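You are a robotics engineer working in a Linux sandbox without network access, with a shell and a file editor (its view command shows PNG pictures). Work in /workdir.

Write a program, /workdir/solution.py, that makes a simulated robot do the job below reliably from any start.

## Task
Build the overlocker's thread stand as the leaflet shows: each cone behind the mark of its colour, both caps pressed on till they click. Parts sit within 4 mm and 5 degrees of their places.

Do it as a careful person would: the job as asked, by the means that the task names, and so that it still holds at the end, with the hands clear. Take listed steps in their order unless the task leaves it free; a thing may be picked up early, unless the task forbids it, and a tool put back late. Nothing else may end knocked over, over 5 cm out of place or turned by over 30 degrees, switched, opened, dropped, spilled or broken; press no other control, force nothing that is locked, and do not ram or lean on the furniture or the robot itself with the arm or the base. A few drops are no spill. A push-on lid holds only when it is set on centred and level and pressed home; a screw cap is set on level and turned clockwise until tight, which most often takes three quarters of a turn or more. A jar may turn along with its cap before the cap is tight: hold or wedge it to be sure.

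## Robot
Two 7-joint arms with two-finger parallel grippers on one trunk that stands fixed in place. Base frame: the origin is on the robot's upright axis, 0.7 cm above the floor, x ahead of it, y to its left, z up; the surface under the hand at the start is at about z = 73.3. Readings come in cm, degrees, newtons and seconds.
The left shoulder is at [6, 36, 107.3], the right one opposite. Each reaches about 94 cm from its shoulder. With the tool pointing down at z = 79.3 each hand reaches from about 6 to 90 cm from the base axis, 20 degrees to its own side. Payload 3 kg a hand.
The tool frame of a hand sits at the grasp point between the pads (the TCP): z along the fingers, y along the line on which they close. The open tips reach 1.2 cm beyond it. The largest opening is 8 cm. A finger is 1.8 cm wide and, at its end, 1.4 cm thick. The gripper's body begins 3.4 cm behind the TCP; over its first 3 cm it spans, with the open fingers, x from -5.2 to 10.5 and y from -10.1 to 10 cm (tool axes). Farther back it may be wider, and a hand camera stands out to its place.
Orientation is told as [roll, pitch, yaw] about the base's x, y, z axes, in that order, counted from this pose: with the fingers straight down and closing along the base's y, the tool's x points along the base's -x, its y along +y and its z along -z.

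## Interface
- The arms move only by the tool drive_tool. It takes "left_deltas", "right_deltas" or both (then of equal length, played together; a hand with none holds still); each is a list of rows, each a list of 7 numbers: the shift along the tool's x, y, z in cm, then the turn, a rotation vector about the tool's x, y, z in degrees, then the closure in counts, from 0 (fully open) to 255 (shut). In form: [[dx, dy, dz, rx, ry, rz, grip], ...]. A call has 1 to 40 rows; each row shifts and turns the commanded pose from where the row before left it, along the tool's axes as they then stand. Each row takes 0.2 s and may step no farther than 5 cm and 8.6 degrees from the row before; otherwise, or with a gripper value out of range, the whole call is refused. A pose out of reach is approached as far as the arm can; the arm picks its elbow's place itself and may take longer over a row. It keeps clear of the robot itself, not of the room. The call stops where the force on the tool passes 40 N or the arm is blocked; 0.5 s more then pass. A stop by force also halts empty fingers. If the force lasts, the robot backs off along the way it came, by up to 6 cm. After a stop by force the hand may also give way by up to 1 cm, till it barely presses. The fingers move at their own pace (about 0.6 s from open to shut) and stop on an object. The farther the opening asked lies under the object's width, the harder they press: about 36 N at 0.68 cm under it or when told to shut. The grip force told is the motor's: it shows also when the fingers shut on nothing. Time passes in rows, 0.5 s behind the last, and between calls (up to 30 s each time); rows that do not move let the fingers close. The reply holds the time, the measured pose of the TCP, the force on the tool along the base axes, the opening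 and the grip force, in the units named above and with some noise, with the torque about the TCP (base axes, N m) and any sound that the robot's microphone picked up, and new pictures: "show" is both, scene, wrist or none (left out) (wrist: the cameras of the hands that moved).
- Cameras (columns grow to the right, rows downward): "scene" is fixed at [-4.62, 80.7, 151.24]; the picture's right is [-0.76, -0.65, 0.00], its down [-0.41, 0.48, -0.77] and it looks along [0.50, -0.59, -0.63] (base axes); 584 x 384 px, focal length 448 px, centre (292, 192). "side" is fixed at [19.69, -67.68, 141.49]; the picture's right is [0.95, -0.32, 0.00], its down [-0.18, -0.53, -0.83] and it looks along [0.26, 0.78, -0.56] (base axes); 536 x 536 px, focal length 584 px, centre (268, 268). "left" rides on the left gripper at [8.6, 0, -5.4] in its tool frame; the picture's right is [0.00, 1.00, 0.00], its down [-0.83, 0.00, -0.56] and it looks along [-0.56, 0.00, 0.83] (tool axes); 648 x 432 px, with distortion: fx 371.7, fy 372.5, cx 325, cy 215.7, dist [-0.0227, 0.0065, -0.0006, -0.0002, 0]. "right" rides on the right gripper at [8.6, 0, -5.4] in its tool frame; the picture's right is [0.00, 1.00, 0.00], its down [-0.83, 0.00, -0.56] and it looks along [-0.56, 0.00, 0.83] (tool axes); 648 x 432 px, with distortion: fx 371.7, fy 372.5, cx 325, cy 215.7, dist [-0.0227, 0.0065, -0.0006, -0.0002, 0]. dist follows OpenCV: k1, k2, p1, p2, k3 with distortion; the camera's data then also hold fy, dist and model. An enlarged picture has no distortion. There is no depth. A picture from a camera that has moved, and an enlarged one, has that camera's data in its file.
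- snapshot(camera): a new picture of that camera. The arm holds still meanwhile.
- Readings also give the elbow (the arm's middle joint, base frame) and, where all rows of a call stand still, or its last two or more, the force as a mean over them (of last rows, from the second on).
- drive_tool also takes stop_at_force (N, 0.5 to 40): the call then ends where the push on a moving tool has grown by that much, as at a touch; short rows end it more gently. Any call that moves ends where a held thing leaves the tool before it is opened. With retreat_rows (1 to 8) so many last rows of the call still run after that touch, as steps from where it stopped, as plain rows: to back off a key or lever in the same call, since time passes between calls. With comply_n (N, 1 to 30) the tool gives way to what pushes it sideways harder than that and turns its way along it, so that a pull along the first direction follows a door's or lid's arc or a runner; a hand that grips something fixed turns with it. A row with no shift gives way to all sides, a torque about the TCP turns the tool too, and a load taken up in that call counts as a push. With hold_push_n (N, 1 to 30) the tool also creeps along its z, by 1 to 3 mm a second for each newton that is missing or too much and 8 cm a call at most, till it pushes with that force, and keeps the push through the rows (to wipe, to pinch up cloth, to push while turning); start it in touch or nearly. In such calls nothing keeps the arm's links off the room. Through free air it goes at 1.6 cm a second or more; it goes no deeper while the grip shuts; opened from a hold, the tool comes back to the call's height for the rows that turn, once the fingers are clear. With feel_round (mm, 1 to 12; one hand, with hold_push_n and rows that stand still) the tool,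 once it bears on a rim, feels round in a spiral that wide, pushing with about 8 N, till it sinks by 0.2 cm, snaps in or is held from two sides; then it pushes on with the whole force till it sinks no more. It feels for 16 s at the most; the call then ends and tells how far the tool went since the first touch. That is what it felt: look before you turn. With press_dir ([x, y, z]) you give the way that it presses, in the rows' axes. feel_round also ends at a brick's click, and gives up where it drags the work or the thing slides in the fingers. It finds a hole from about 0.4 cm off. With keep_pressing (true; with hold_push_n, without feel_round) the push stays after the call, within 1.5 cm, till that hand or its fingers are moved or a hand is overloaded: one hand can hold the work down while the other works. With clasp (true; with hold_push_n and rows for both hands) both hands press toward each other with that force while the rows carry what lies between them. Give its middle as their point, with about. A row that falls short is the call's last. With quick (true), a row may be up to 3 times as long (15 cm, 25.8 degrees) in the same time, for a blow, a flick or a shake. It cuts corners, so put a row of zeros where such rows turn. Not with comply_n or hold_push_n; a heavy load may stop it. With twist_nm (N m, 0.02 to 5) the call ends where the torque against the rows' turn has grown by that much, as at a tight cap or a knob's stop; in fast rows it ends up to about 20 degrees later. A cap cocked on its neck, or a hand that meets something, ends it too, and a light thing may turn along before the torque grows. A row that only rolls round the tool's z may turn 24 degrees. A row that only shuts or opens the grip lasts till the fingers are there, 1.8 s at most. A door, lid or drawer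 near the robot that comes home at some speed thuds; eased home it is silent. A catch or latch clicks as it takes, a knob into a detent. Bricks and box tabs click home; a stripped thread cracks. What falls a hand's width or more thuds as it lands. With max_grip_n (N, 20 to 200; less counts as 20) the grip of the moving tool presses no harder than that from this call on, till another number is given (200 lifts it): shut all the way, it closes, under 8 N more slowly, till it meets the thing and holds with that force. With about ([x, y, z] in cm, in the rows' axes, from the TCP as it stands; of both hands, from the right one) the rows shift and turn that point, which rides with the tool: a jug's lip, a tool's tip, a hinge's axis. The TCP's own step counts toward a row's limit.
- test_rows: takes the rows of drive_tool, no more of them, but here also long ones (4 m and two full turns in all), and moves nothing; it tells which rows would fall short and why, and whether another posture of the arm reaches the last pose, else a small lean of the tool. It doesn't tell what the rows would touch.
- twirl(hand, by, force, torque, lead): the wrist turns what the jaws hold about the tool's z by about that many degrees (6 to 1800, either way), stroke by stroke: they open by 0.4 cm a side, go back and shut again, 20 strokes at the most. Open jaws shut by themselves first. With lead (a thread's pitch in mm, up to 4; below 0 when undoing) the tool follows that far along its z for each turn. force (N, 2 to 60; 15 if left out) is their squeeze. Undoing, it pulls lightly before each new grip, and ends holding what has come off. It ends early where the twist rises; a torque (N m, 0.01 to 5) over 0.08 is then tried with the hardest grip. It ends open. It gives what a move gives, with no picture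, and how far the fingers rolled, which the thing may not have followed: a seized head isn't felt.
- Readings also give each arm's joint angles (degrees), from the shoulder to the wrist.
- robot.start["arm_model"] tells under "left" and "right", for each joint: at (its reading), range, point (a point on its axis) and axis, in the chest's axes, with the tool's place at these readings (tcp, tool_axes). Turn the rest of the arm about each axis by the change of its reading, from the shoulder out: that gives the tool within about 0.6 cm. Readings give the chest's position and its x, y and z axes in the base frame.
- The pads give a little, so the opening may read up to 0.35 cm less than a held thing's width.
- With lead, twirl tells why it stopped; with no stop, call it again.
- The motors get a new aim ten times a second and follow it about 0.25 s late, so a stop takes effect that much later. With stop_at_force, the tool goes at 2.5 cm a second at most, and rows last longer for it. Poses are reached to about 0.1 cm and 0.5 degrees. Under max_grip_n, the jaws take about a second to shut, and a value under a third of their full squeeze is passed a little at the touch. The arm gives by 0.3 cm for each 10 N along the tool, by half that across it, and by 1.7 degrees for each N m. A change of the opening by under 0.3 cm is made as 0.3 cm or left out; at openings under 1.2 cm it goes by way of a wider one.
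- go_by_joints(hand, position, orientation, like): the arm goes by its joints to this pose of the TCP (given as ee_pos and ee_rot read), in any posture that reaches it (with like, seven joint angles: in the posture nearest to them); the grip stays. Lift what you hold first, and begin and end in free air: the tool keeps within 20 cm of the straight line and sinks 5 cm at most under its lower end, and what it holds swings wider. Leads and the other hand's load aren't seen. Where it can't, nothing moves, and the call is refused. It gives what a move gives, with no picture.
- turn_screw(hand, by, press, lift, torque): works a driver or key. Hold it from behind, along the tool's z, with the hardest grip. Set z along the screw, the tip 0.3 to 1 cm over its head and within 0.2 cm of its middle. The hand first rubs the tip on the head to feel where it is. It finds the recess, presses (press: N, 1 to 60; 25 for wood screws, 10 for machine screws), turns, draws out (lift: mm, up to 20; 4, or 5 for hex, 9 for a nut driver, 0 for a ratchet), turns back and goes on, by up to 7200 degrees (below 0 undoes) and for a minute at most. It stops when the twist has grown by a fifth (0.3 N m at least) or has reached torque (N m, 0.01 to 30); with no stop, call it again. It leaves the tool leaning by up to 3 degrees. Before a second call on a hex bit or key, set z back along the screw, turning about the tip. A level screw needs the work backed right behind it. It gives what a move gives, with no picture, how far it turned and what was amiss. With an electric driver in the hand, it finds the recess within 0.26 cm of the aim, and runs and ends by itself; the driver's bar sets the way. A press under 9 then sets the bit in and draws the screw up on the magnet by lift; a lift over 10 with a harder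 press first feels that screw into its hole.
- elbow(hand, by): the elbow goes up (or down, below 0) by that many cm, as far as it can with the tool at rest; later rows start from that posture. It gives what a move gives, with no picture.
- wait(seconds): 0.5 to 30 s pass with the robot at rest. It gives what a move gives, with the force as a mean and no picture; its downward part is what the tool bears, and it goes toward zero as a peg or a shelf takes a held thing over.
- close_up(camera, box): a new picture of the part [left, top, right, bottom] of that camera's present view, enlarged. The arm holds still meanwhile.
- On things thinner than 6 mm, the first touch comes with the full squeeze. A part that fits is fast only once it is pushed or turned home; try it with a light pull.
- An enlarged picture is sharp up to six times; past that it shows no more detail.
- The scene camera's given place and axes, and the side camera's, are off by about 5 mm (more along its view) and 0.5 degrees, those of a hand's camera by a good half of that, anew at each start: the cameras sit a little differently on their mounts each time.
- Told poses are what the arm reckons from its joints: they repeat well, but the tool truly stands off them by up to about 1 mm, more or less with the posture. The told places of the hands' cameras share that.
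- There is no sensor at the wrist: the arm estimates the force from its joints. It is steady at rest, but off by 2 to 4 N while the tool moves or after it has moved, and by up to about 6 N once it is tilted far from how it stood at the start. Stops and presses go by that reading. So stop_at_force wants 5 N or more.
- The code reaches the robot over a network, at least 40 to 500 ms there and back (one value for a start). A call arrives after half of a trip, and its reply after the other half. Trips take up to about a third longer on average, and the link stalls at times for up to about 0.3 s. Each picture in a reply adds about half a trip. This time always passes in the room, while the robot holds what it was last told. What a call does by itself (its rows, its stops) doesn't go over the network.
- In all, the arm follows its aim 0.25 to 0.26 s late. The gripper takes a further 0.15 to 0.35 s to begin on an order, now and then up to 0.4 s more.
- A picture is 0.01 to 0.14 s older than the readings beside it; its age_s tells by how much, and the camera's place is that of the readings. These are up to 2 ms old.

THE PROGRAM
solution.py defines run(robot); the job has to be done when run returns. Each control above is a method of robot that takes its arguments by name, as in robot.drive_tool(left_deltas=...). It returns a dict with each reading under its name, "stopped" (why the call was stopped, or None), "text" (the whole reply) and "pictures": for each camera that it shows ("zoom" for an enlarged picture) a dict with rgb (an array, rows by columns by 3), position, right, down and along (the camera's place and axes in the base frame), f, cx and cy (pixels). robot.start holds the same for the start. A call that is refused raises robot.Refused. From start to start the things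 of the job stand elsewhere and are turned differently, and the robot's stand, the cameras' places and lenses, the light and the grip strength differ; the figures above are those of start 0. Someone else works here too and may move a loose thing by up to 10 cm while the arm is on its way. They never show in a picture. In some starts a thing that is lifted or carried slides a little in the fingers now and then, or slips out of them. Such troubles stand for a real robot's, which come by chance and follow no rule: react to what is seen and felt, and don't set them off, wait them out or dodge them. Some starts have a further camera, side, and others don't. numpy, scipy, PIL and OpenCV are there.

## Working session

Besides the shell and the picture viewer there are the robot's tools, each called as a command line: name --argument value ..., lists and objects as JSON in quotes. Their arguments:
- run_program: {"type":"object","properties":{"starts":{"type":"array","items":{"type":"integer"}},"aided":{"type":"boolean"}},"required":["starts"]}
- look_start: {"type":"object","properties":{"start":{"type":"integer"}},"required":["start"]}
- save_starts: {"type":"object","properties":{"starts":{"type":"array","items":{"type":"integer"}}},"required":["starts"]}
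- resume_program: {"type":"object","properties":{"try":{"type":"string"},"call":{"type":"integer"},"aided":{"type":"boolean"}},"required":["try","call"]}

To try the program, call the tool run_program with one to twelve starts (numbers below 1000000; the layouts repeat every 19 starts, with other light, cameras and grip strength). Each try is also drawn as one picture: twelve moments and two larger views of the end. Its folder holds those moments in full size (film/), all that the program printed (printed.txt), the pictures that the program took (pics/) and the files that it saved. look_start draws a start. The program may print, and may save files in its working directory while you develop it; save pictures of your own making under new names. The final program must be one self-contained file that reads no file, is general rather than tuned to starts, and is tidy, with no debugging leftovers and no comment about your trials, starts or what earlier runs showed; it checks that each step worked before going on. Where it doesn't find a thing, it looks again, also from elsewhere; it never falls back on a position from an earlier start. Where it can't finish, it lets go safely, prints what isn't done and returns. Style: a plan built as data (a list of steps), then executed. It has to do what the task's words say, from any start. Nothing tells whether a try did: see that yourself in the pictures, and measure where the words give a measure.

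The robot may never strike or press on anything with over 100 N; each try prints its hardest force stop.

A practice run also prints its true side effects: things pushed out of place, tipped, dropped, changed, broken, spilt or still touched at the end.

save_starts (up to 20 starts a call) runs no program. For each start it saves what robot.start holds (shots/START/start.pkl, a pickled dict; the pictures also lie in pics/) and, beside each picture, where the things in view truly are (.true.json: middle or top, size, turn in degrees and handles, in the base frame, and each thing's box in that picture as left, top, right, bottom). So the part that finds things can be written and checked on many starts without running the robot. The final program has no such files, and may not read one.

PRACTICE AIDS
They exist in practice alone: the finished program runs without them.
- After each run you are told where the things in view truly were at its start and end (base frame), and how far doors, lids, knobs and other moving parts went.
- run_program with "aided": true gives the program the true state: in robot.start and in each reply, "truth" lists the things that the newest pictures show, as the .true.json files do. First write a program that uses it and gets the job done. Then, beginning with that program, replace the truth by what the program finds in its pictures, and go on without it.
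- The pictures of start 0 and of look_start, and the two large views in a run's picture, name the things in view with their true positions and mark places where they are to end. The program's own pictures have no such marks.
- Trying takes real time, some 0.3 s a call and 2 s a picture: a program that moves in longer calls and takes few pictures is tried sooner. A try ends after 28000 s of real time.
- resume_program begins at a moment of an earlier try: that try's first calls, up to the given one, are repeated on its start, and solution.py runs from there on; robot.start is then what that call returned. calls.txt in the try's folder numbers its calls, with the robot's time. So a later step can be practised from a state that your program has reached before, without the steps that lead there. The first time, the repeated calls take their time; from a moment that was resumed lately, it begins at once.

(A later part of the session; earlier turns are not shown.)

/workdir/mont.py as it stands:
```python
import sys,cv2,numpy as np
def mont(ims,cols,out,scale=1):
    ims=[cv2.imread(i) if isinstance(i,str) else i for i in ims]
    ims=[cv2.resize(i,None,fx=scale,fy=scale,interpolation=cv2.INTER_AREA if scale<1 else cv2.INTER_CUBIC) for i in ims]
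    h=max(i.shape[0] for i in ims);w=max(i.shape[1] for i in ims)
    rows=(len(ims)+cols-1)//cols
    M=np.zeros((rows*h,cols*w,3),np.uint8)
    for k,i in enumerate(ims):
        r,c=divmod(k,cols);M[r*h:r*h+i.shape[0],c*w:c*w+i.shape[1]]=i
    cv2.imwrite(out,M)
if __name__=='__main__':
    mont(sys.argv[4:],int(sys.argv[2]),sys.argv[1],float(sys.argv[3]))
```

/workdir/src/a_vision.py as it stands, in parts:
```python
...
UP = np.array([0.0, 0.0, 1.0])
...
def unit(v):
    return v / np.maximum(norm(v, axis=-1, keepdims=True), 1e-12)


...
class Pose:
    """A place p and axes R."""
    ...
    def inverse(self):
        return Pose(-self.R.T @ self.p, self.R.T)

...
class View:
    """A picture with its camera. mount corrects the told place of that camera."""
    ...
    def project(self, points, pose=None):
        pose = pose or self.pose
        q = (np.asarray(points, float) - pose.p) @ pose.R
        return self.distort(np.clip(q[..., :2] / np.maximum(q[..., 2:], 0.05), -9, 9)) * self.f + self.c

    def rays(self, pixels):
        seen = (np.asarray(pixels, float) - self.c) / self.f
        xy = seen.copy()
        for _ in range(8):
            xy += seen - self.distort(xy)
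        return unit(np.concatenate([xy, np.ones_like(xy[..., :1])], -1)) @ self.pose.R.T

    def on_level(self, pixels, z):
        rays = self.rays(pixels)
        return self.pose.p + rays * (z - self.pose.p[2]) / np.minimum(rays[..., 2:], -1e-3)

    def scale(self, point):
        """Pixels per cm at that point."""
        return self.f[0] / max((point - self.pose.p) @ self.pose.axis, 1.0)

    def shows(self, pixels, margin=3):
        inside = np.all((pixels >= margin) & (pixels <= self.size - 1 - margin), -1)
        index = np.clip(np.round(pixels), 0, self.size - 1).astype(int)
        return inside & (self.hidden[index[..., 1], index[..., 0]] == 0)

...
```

View /workdir/v/a.png

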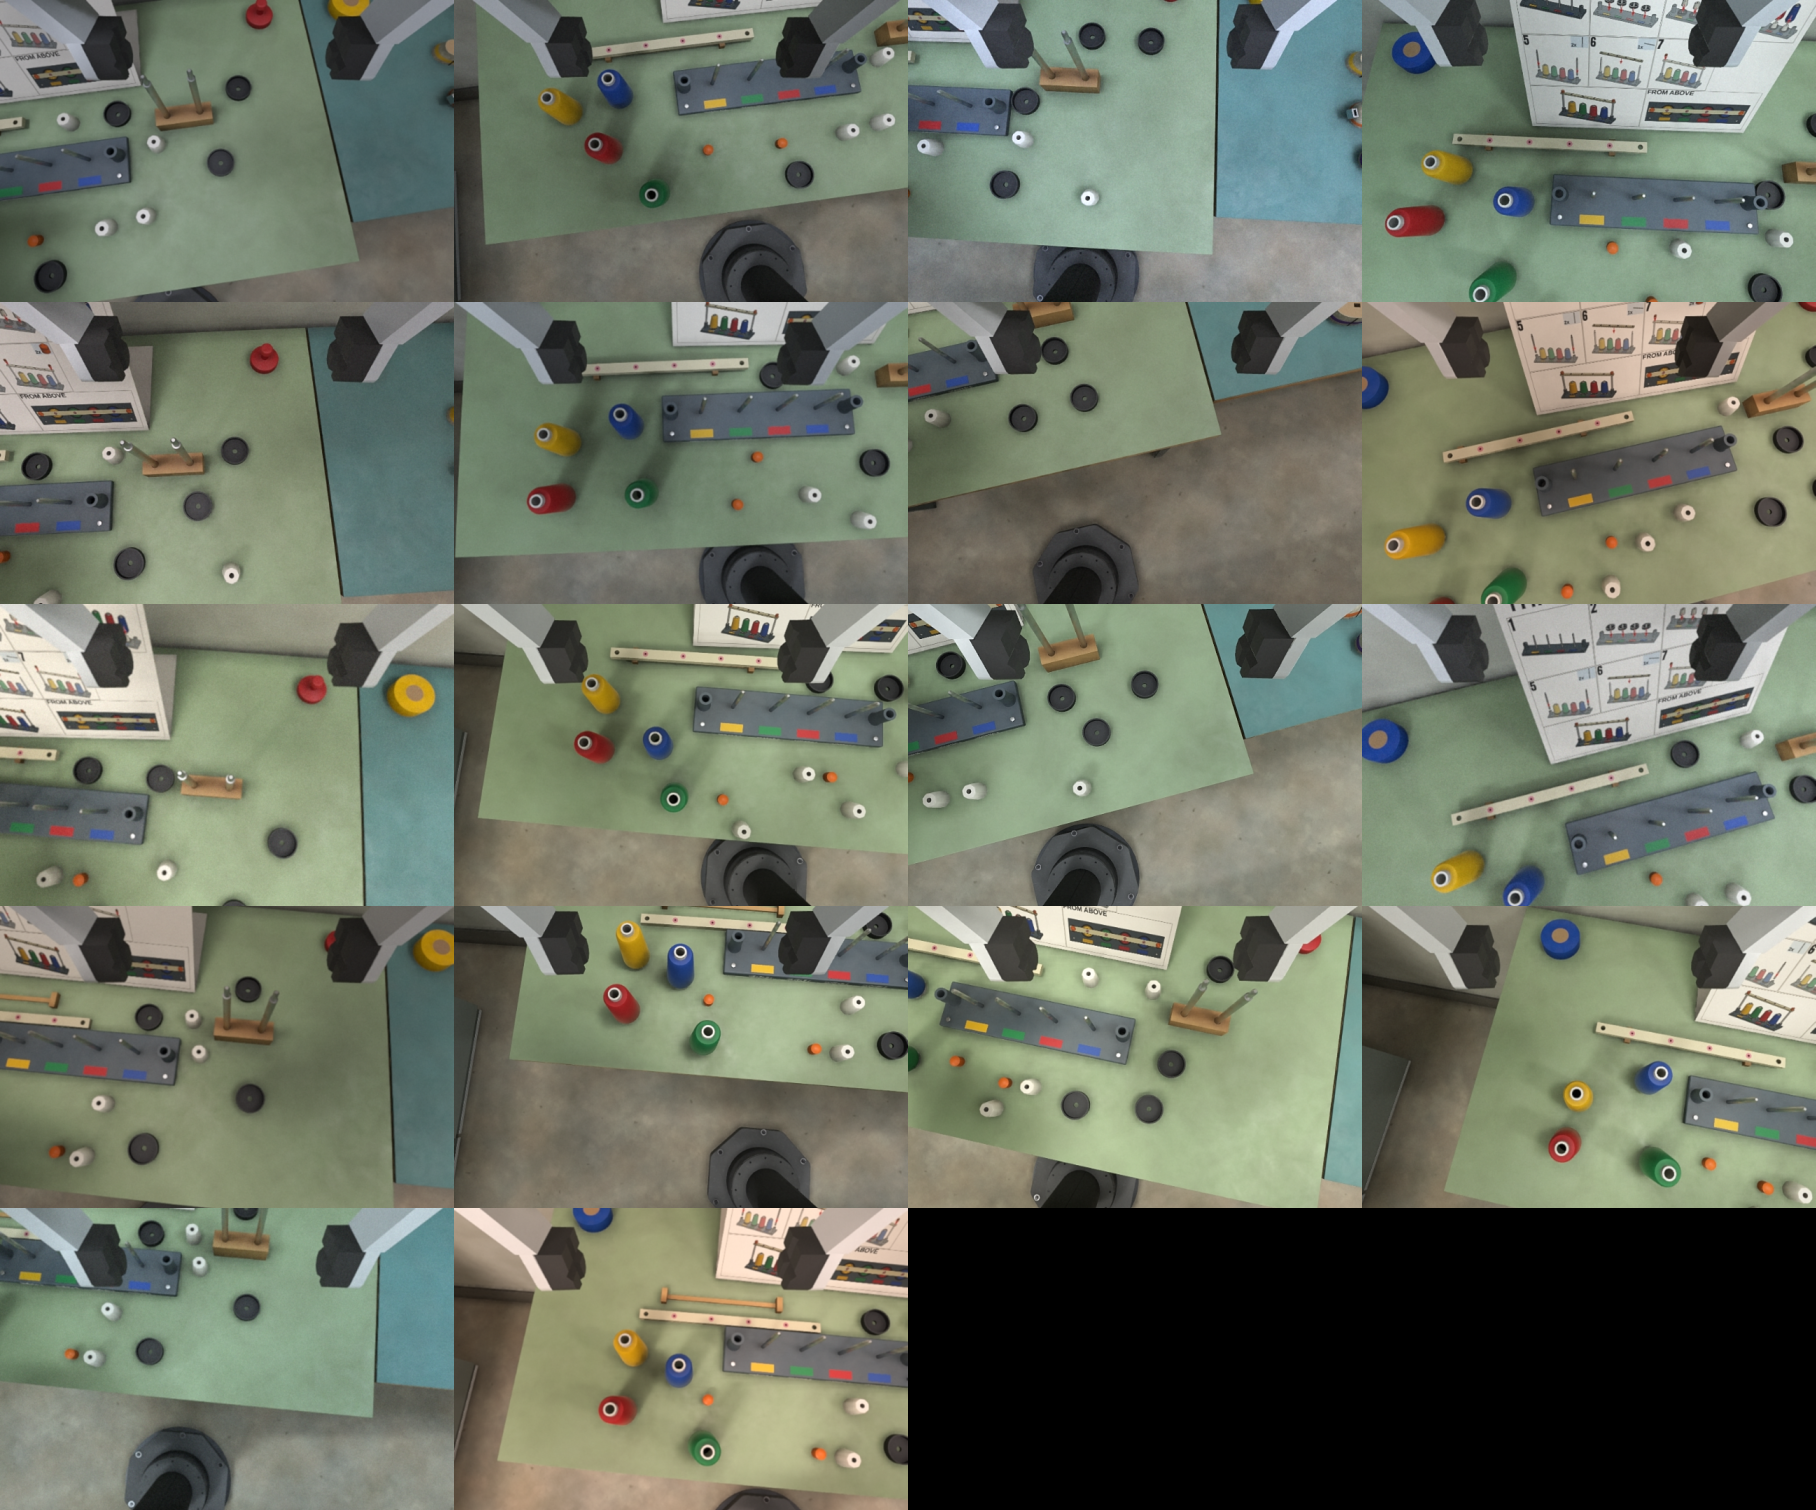

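```bash
cd /workdir; cat > col.py <<'E'
from cal0 import *
import collections
D=collections.defaultdict(list)
for s in [1,2,3,4,5,6,7,8,26]:
    L=pickle.load(open(f'runs/004_start{s}/log.pkl','rb'));T=pickle.load(open(f'runs/004_start{s}/truth.pkl','rb'))
    m=[np.array(t['centre']) for t in T if t['name']=='stand mast']
    ey=unit(m[0]-m[1]);ex=np.array([ey[1],-ey[0],0]);tz=T[0]['foot_top_z'][0]
    out=[]
    for l in L:
        v=View(l['pic']);im=v.smooth+2;r,g,b=np.moveaxis(im,2,0)
        gr=1-(r+b)/2/g
        k=(gr>0.07)&(gr<0.3)&(r>0.72*g)&(b<g)&(g>60)
        tc=np.median(im[k],0);out.append((l['side'][0],*np.round(np.log(tc[[0,2]]/tc[1]),2).tolist(),int(tc[1])))
        def add(n,p):
            px=v.project(np.array(p))
            if v.shows(px) and px[1]<320:
                c=np.log(im[int(px[1]+.5),int(px[0]+.5)]/tc);D[n].append([c[0]-c[1],c[2]-c[1],c.max(),c[1]])
        ci=0
        for t in T:
            c=np.array(t['centre']);to=unit((v.pose.p-c)*[1,1,0])
            if t['name']=='cone dish': add('dish',c+np.cross(to,UP)*1.4);add('table',c+to*3.3-UP*.6)
            if t['name']=='cone adapter': add('adtop',c+UP*1.6+to*.85);add('adside',c+to*1.45-UP*.5)
            if t['name']=='overlock cone': add('cone%d'%ci,c+to*2.45-UP*2);ci+=1
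            if t['name']=='mast cap': add('cap',c+UP*.8);add('capside',c+to*.8)
            if t['name']=='thread guide rail': add('rail',c+UP*.5)
        c=(m[0]+m[1])/2;c[2]=tz+3.4;add('block',c)
        B=c+ey*30.9-ex*6.0-UP*2
        for k in range(4): add('mark%d'%k,B-ex*4.2+ey*(1.5-k)*7.6)
        add('plate',B-ex*2)
    print(s,' '.join('%s%.2f,%.2f,%d'%o for o in out[:2]+out[-2:]+out[2:6]))
for n,d in D.items():
    d=np.array(d);print(n,len(d),*[np.round(np.percentile(d[:,i],[3,50,97]),2) for i in range(4)])
E
python3 col.py
```

```text
1 r-0.13,-0.18,131 r-0.12,-0.17,137 r-0.13,-0.18,125 r-0.14,-0.18,124 l-0.14,-0.19,132 l-0.15,-0.19,122 l-0.14,-0.19,131 l-0.14,-0.19,137
2 r-0.17,-0.11,174 r-0.16,-0.11,169 r-0.17,-0.12,147 r-0.19,-0.12,146 l-0.18,-0.17,146 l-0.19,-0.18,157 l-0.18,-0.18,139 l-0.17,-0.17,151
3 r-0.09,-0.14,129 r-0.09,-0.19,142 r-0.08,-0.22,136 r-0.09,-0.22,130 l-0.15,-0.19,128 l-0.15,-0.19,130 l-0.14,-0.19,123 l-0.15,-0.19,121
4 r-0.10,-0.16,145 r-0.09,-0.18,141 r-0.10,-0.24,122 r-0.10,-0.25,125 l-0.01,-0.30,136 l-0.01,-0.30,143 l-0.01,-0.29,146 l-0.01,-0.28,152
5 r-0.11,-0.19,156 r-0.09,-0.18,161 r-0.08,-0.26,145 r-0.09,-0.27,154 l-0.10,-0.27,139 l-0.10,-0.27,144 l-0.11,-0.27,149 l-0.10,-0.26,159
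6 r-0.13,-0.17,181 r-0.13,-0.18,163 r-0.12,-0.22,158 r-0.14,-0.23,142 l-0.13,-0.19,149 l-0.13,-0.19,141 l-0.13,-0.19,139 l-0.14,-0.19,133
7 r-0.07,-0.22,123 r-0.07,-0.22,128 r-0.05,-0.27,121 r-0.06,-0.27,118 l-0.09,-0.25,153 l-0.09,-0.25,159 l-0.09,-0.25,164 l-0.09,-0.25,165
8 r-0.09,-0.26,177 r-0.09,-0.23,175 r-0.08,-0.26,183 r-0.09,-0.27,187 l-0.09,-0.26,155 l-0.09,-0.25,171 l-0.09,-0.26,150 l-0.09,-0.26,154
26 r-0.18,-0.18,162 r-0.18,-0.18,162 r-0.17,-0.20,143 r-0.17,-0.20,146 l0.00,-0.29,158 l0.00,-0.29,163 l0.00,-0.28,158 l0.00,-0.29,161
dish 177 [0.06 0.1  0.13] [0.16 0.24 0.27] [-1.04 -0.66 -0.38] [-1.3  -0.89 -0.6 ]
table 210 [-0.03 -0.    0.02] [-0.05  0.01  0.29] [-0.87 -0.1   0.11] [-0.95 -0.13  0.09]
adtop 247 [0.09 0.12 0.15] [0.1  0.18 0.22] [-0.19  0.5   0.69] [-0.37  0.32  0.5 ]
adside 270 [0.06 0.1  0.12] [0.03 0.1  0.15] [-0.36 -0.04  0.24] [-0.44 -0.14  0.09]
block 23 [0.34 0.38 0.42] [-0.22 -0.18 -0.09] [-0.09  0.04  0.18] [-0.49 -0.33 -0.21]
mark1 97 [-0.81 -0.68 -0.24] [-0.28 -0.22  0.05] [-0.44 -0.11  0.07] [-0.44 -0.11  0.07]
mark2 103 [0.8  1.16 1.37] [0.2  0.26 0.29] [-0.13  0.3   0.47] [-1.32 -0.84 -0.52]
mark3 94 [-0.27 -0.2  -0.13] [0.68 0.8  0.85] [0.05 0.26 0.43] [-0.78 -0.52 -0.33]
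plate 101 [-0.02  0.01  0.03] [0.23 0.29 0.31] [-0.58 -0.07  0.13] [-0.85 -0.37 -0.16]
cone0 16 [0.28 0.33 0.36] [-1.54 -1.11 -0.82] [-0.35 -0.09  0.17] [-0.65 -0.44 -0.15]
cone1 32 [-1.11 -0.65 -0.2 ] [-0.43 -0.3  -0.13] [-0.93 -0.59 -0.46] [-0.93 -0.59 -0.46]
cone2 15 [0.63 0.95 1.22] [-0.    0.05  0.12] [-0.42 -0.24 -0.05] [-1.48 -1.22 -0.82]
cone3 44 [-0.54 -0.39 -0.06] [0.36 0.79 0.86] [-0.59 -0.3  -0.08] [-1.43 -1.04 -0.63]
rail 40 [0.13 0.15 0.17] [0.05 0.07 0.08] [0.16 0.41 0.51] [-0.    0.26  0.37]
cap 65 [0.65 0.76 0.83] [-0.66 -0.44 -0.27] [0.13 0.46 0.56] [-0.66 -0.3  -0.15]
capside 69 [0.21 0.76 0.83] [-0.78 -0.56 -0.06] [-0.55 -0.07  0.45] [-1.3  -0.81 -0.2 ]
mark0 83 [0.13 0.33 0.36] [-1.16 -0.83 -0.02] [-0.17  0.47  0.6 ] [-0.37  0.15  0.28]
```

```bash
cd /workdir; cat > leaf.py <<'E'
from meas import *
import json
def ld(n):
    p=json.load(open(f'runs/002_start0/pics/{n}.json'));p['rgb']=cv2.imread(f'runs/002_start0/pics/{n}.png')[...,::-1];return View(p,M['right' if 'right' in n else 'left'])
def tri(obs):
    A=np.zeros((3,3));b=np.zeros(3)
    for v,px in obs:
        d=v.rays(np.array(px,float));Q=np.eye(3)-np.outer(d,d);A+=Q;b+=Q@v.pose.p
    return B.inverse()(np.linalg.solve(A,b))
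f=lambda x,y,ox,oy:(647-(x-ox)/1.2,431-(y-oy)/1.2)
a,b,c,d=ld('001_left'),ld('002_left'),ld('000_left'),ld('014_left')
print('low L',B.inverse()(a.on_level(f(142,1474,0,1046),73.4)),tri([(a,f(142,1474,0,1046)),(c,(434,118))]))
print('low R',B.inverse()(a.on_level(f(695,1488,0,1046),73.4)),tri([(a,f(695,1488,0,1046)),(c,(97,163))]))
print('top R',tri([(a,f(682,1101,0,1046)),(b,f(1402,1074,778,1046))]))
for p in [(833,86),(852,510),(1100,42),(1540,460)]: print('table',B.inverse()(d.on_level(f(*p,778,0),73.3)))
r=ld('000_right')
for p in [(195,340),(0,5)]: print('table',B.inverse()(r.on_level(p,73.3)))
print('red',B.inverse()(r.on_level((241,300),74.3)),'block',B.inverse()([63.45,-9.25,76.7]))
E
python3 leaf.py
cat > arm0.py <<'E'
from cal0 import *
from mont import mont
ims=[]
for s,c in [(0,'side'),(3,'scene'),(1,'side'),(7,'side'),(6,'scene'),(1,'scene')]:
    st=pickle.load(open(f'shots/{s}/start.pkl','rb'));v=View(st['pictures'][c]);im=np.ascontiguousarray(st['pictures'][c]['rgb'][...,::-1])
    for side in('left','right'):
        m=st['arm_model'][side];P=np.array(m['point'])+st['chest position'];A=np.array(m['axis']);T=Pose(np.array(m['tcp'])+st['chest position'],np.array(m['tool_axes']).T)
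        W=P[4];f=A[4]*np.sign(A[4]@(W-P[3]));y=A[5]
        for p,r,col in [(W,5,(0,255,0)),(W+7.5*y,5.5,(0,0,255)),(W-7.5*y,1,(255,0,0)),(W-22*f,6,(0,255,0)),(W-10*f+9*y,3,(0,0,255)),(T([0,0,-24]),5,(0,255,255)),(T([0,0,-15]),4.5,(0,255,255)),(T([0,7,-13]),2,(0,0,255)),(T([0,-7,-13]),2,(255,0,0))]:
            cv2.circle(im,tuple(int(a) for a in v.project(p)),int(r*v.scale(p)),col,1)
    ims.append(im[:300])
mont(ims,3,'v/a.png',1.1)
E
python3 arm0.py
```

```text
low L [13.922 21.672 -1.313] [13.774 21.535 -1.142]
low R [ 12.79  -20.942  -1.313] [ 12.315 -20.45   -0.808]
top R [ 24.04  -17.204  24.666]
table [35.84  59.921 -1.413]
table [-18.043  59.837  -1.413]
table [36.104 23.199 -1.413]
table [-25.752 -20.186  -1.413]
table [ 36.18  -60.204  -1.413]
table [-10.933 -60.186  -1.413]
red [ 27.694 -49.791  -0.413] block [  6.012 -30.936   1.987]
```

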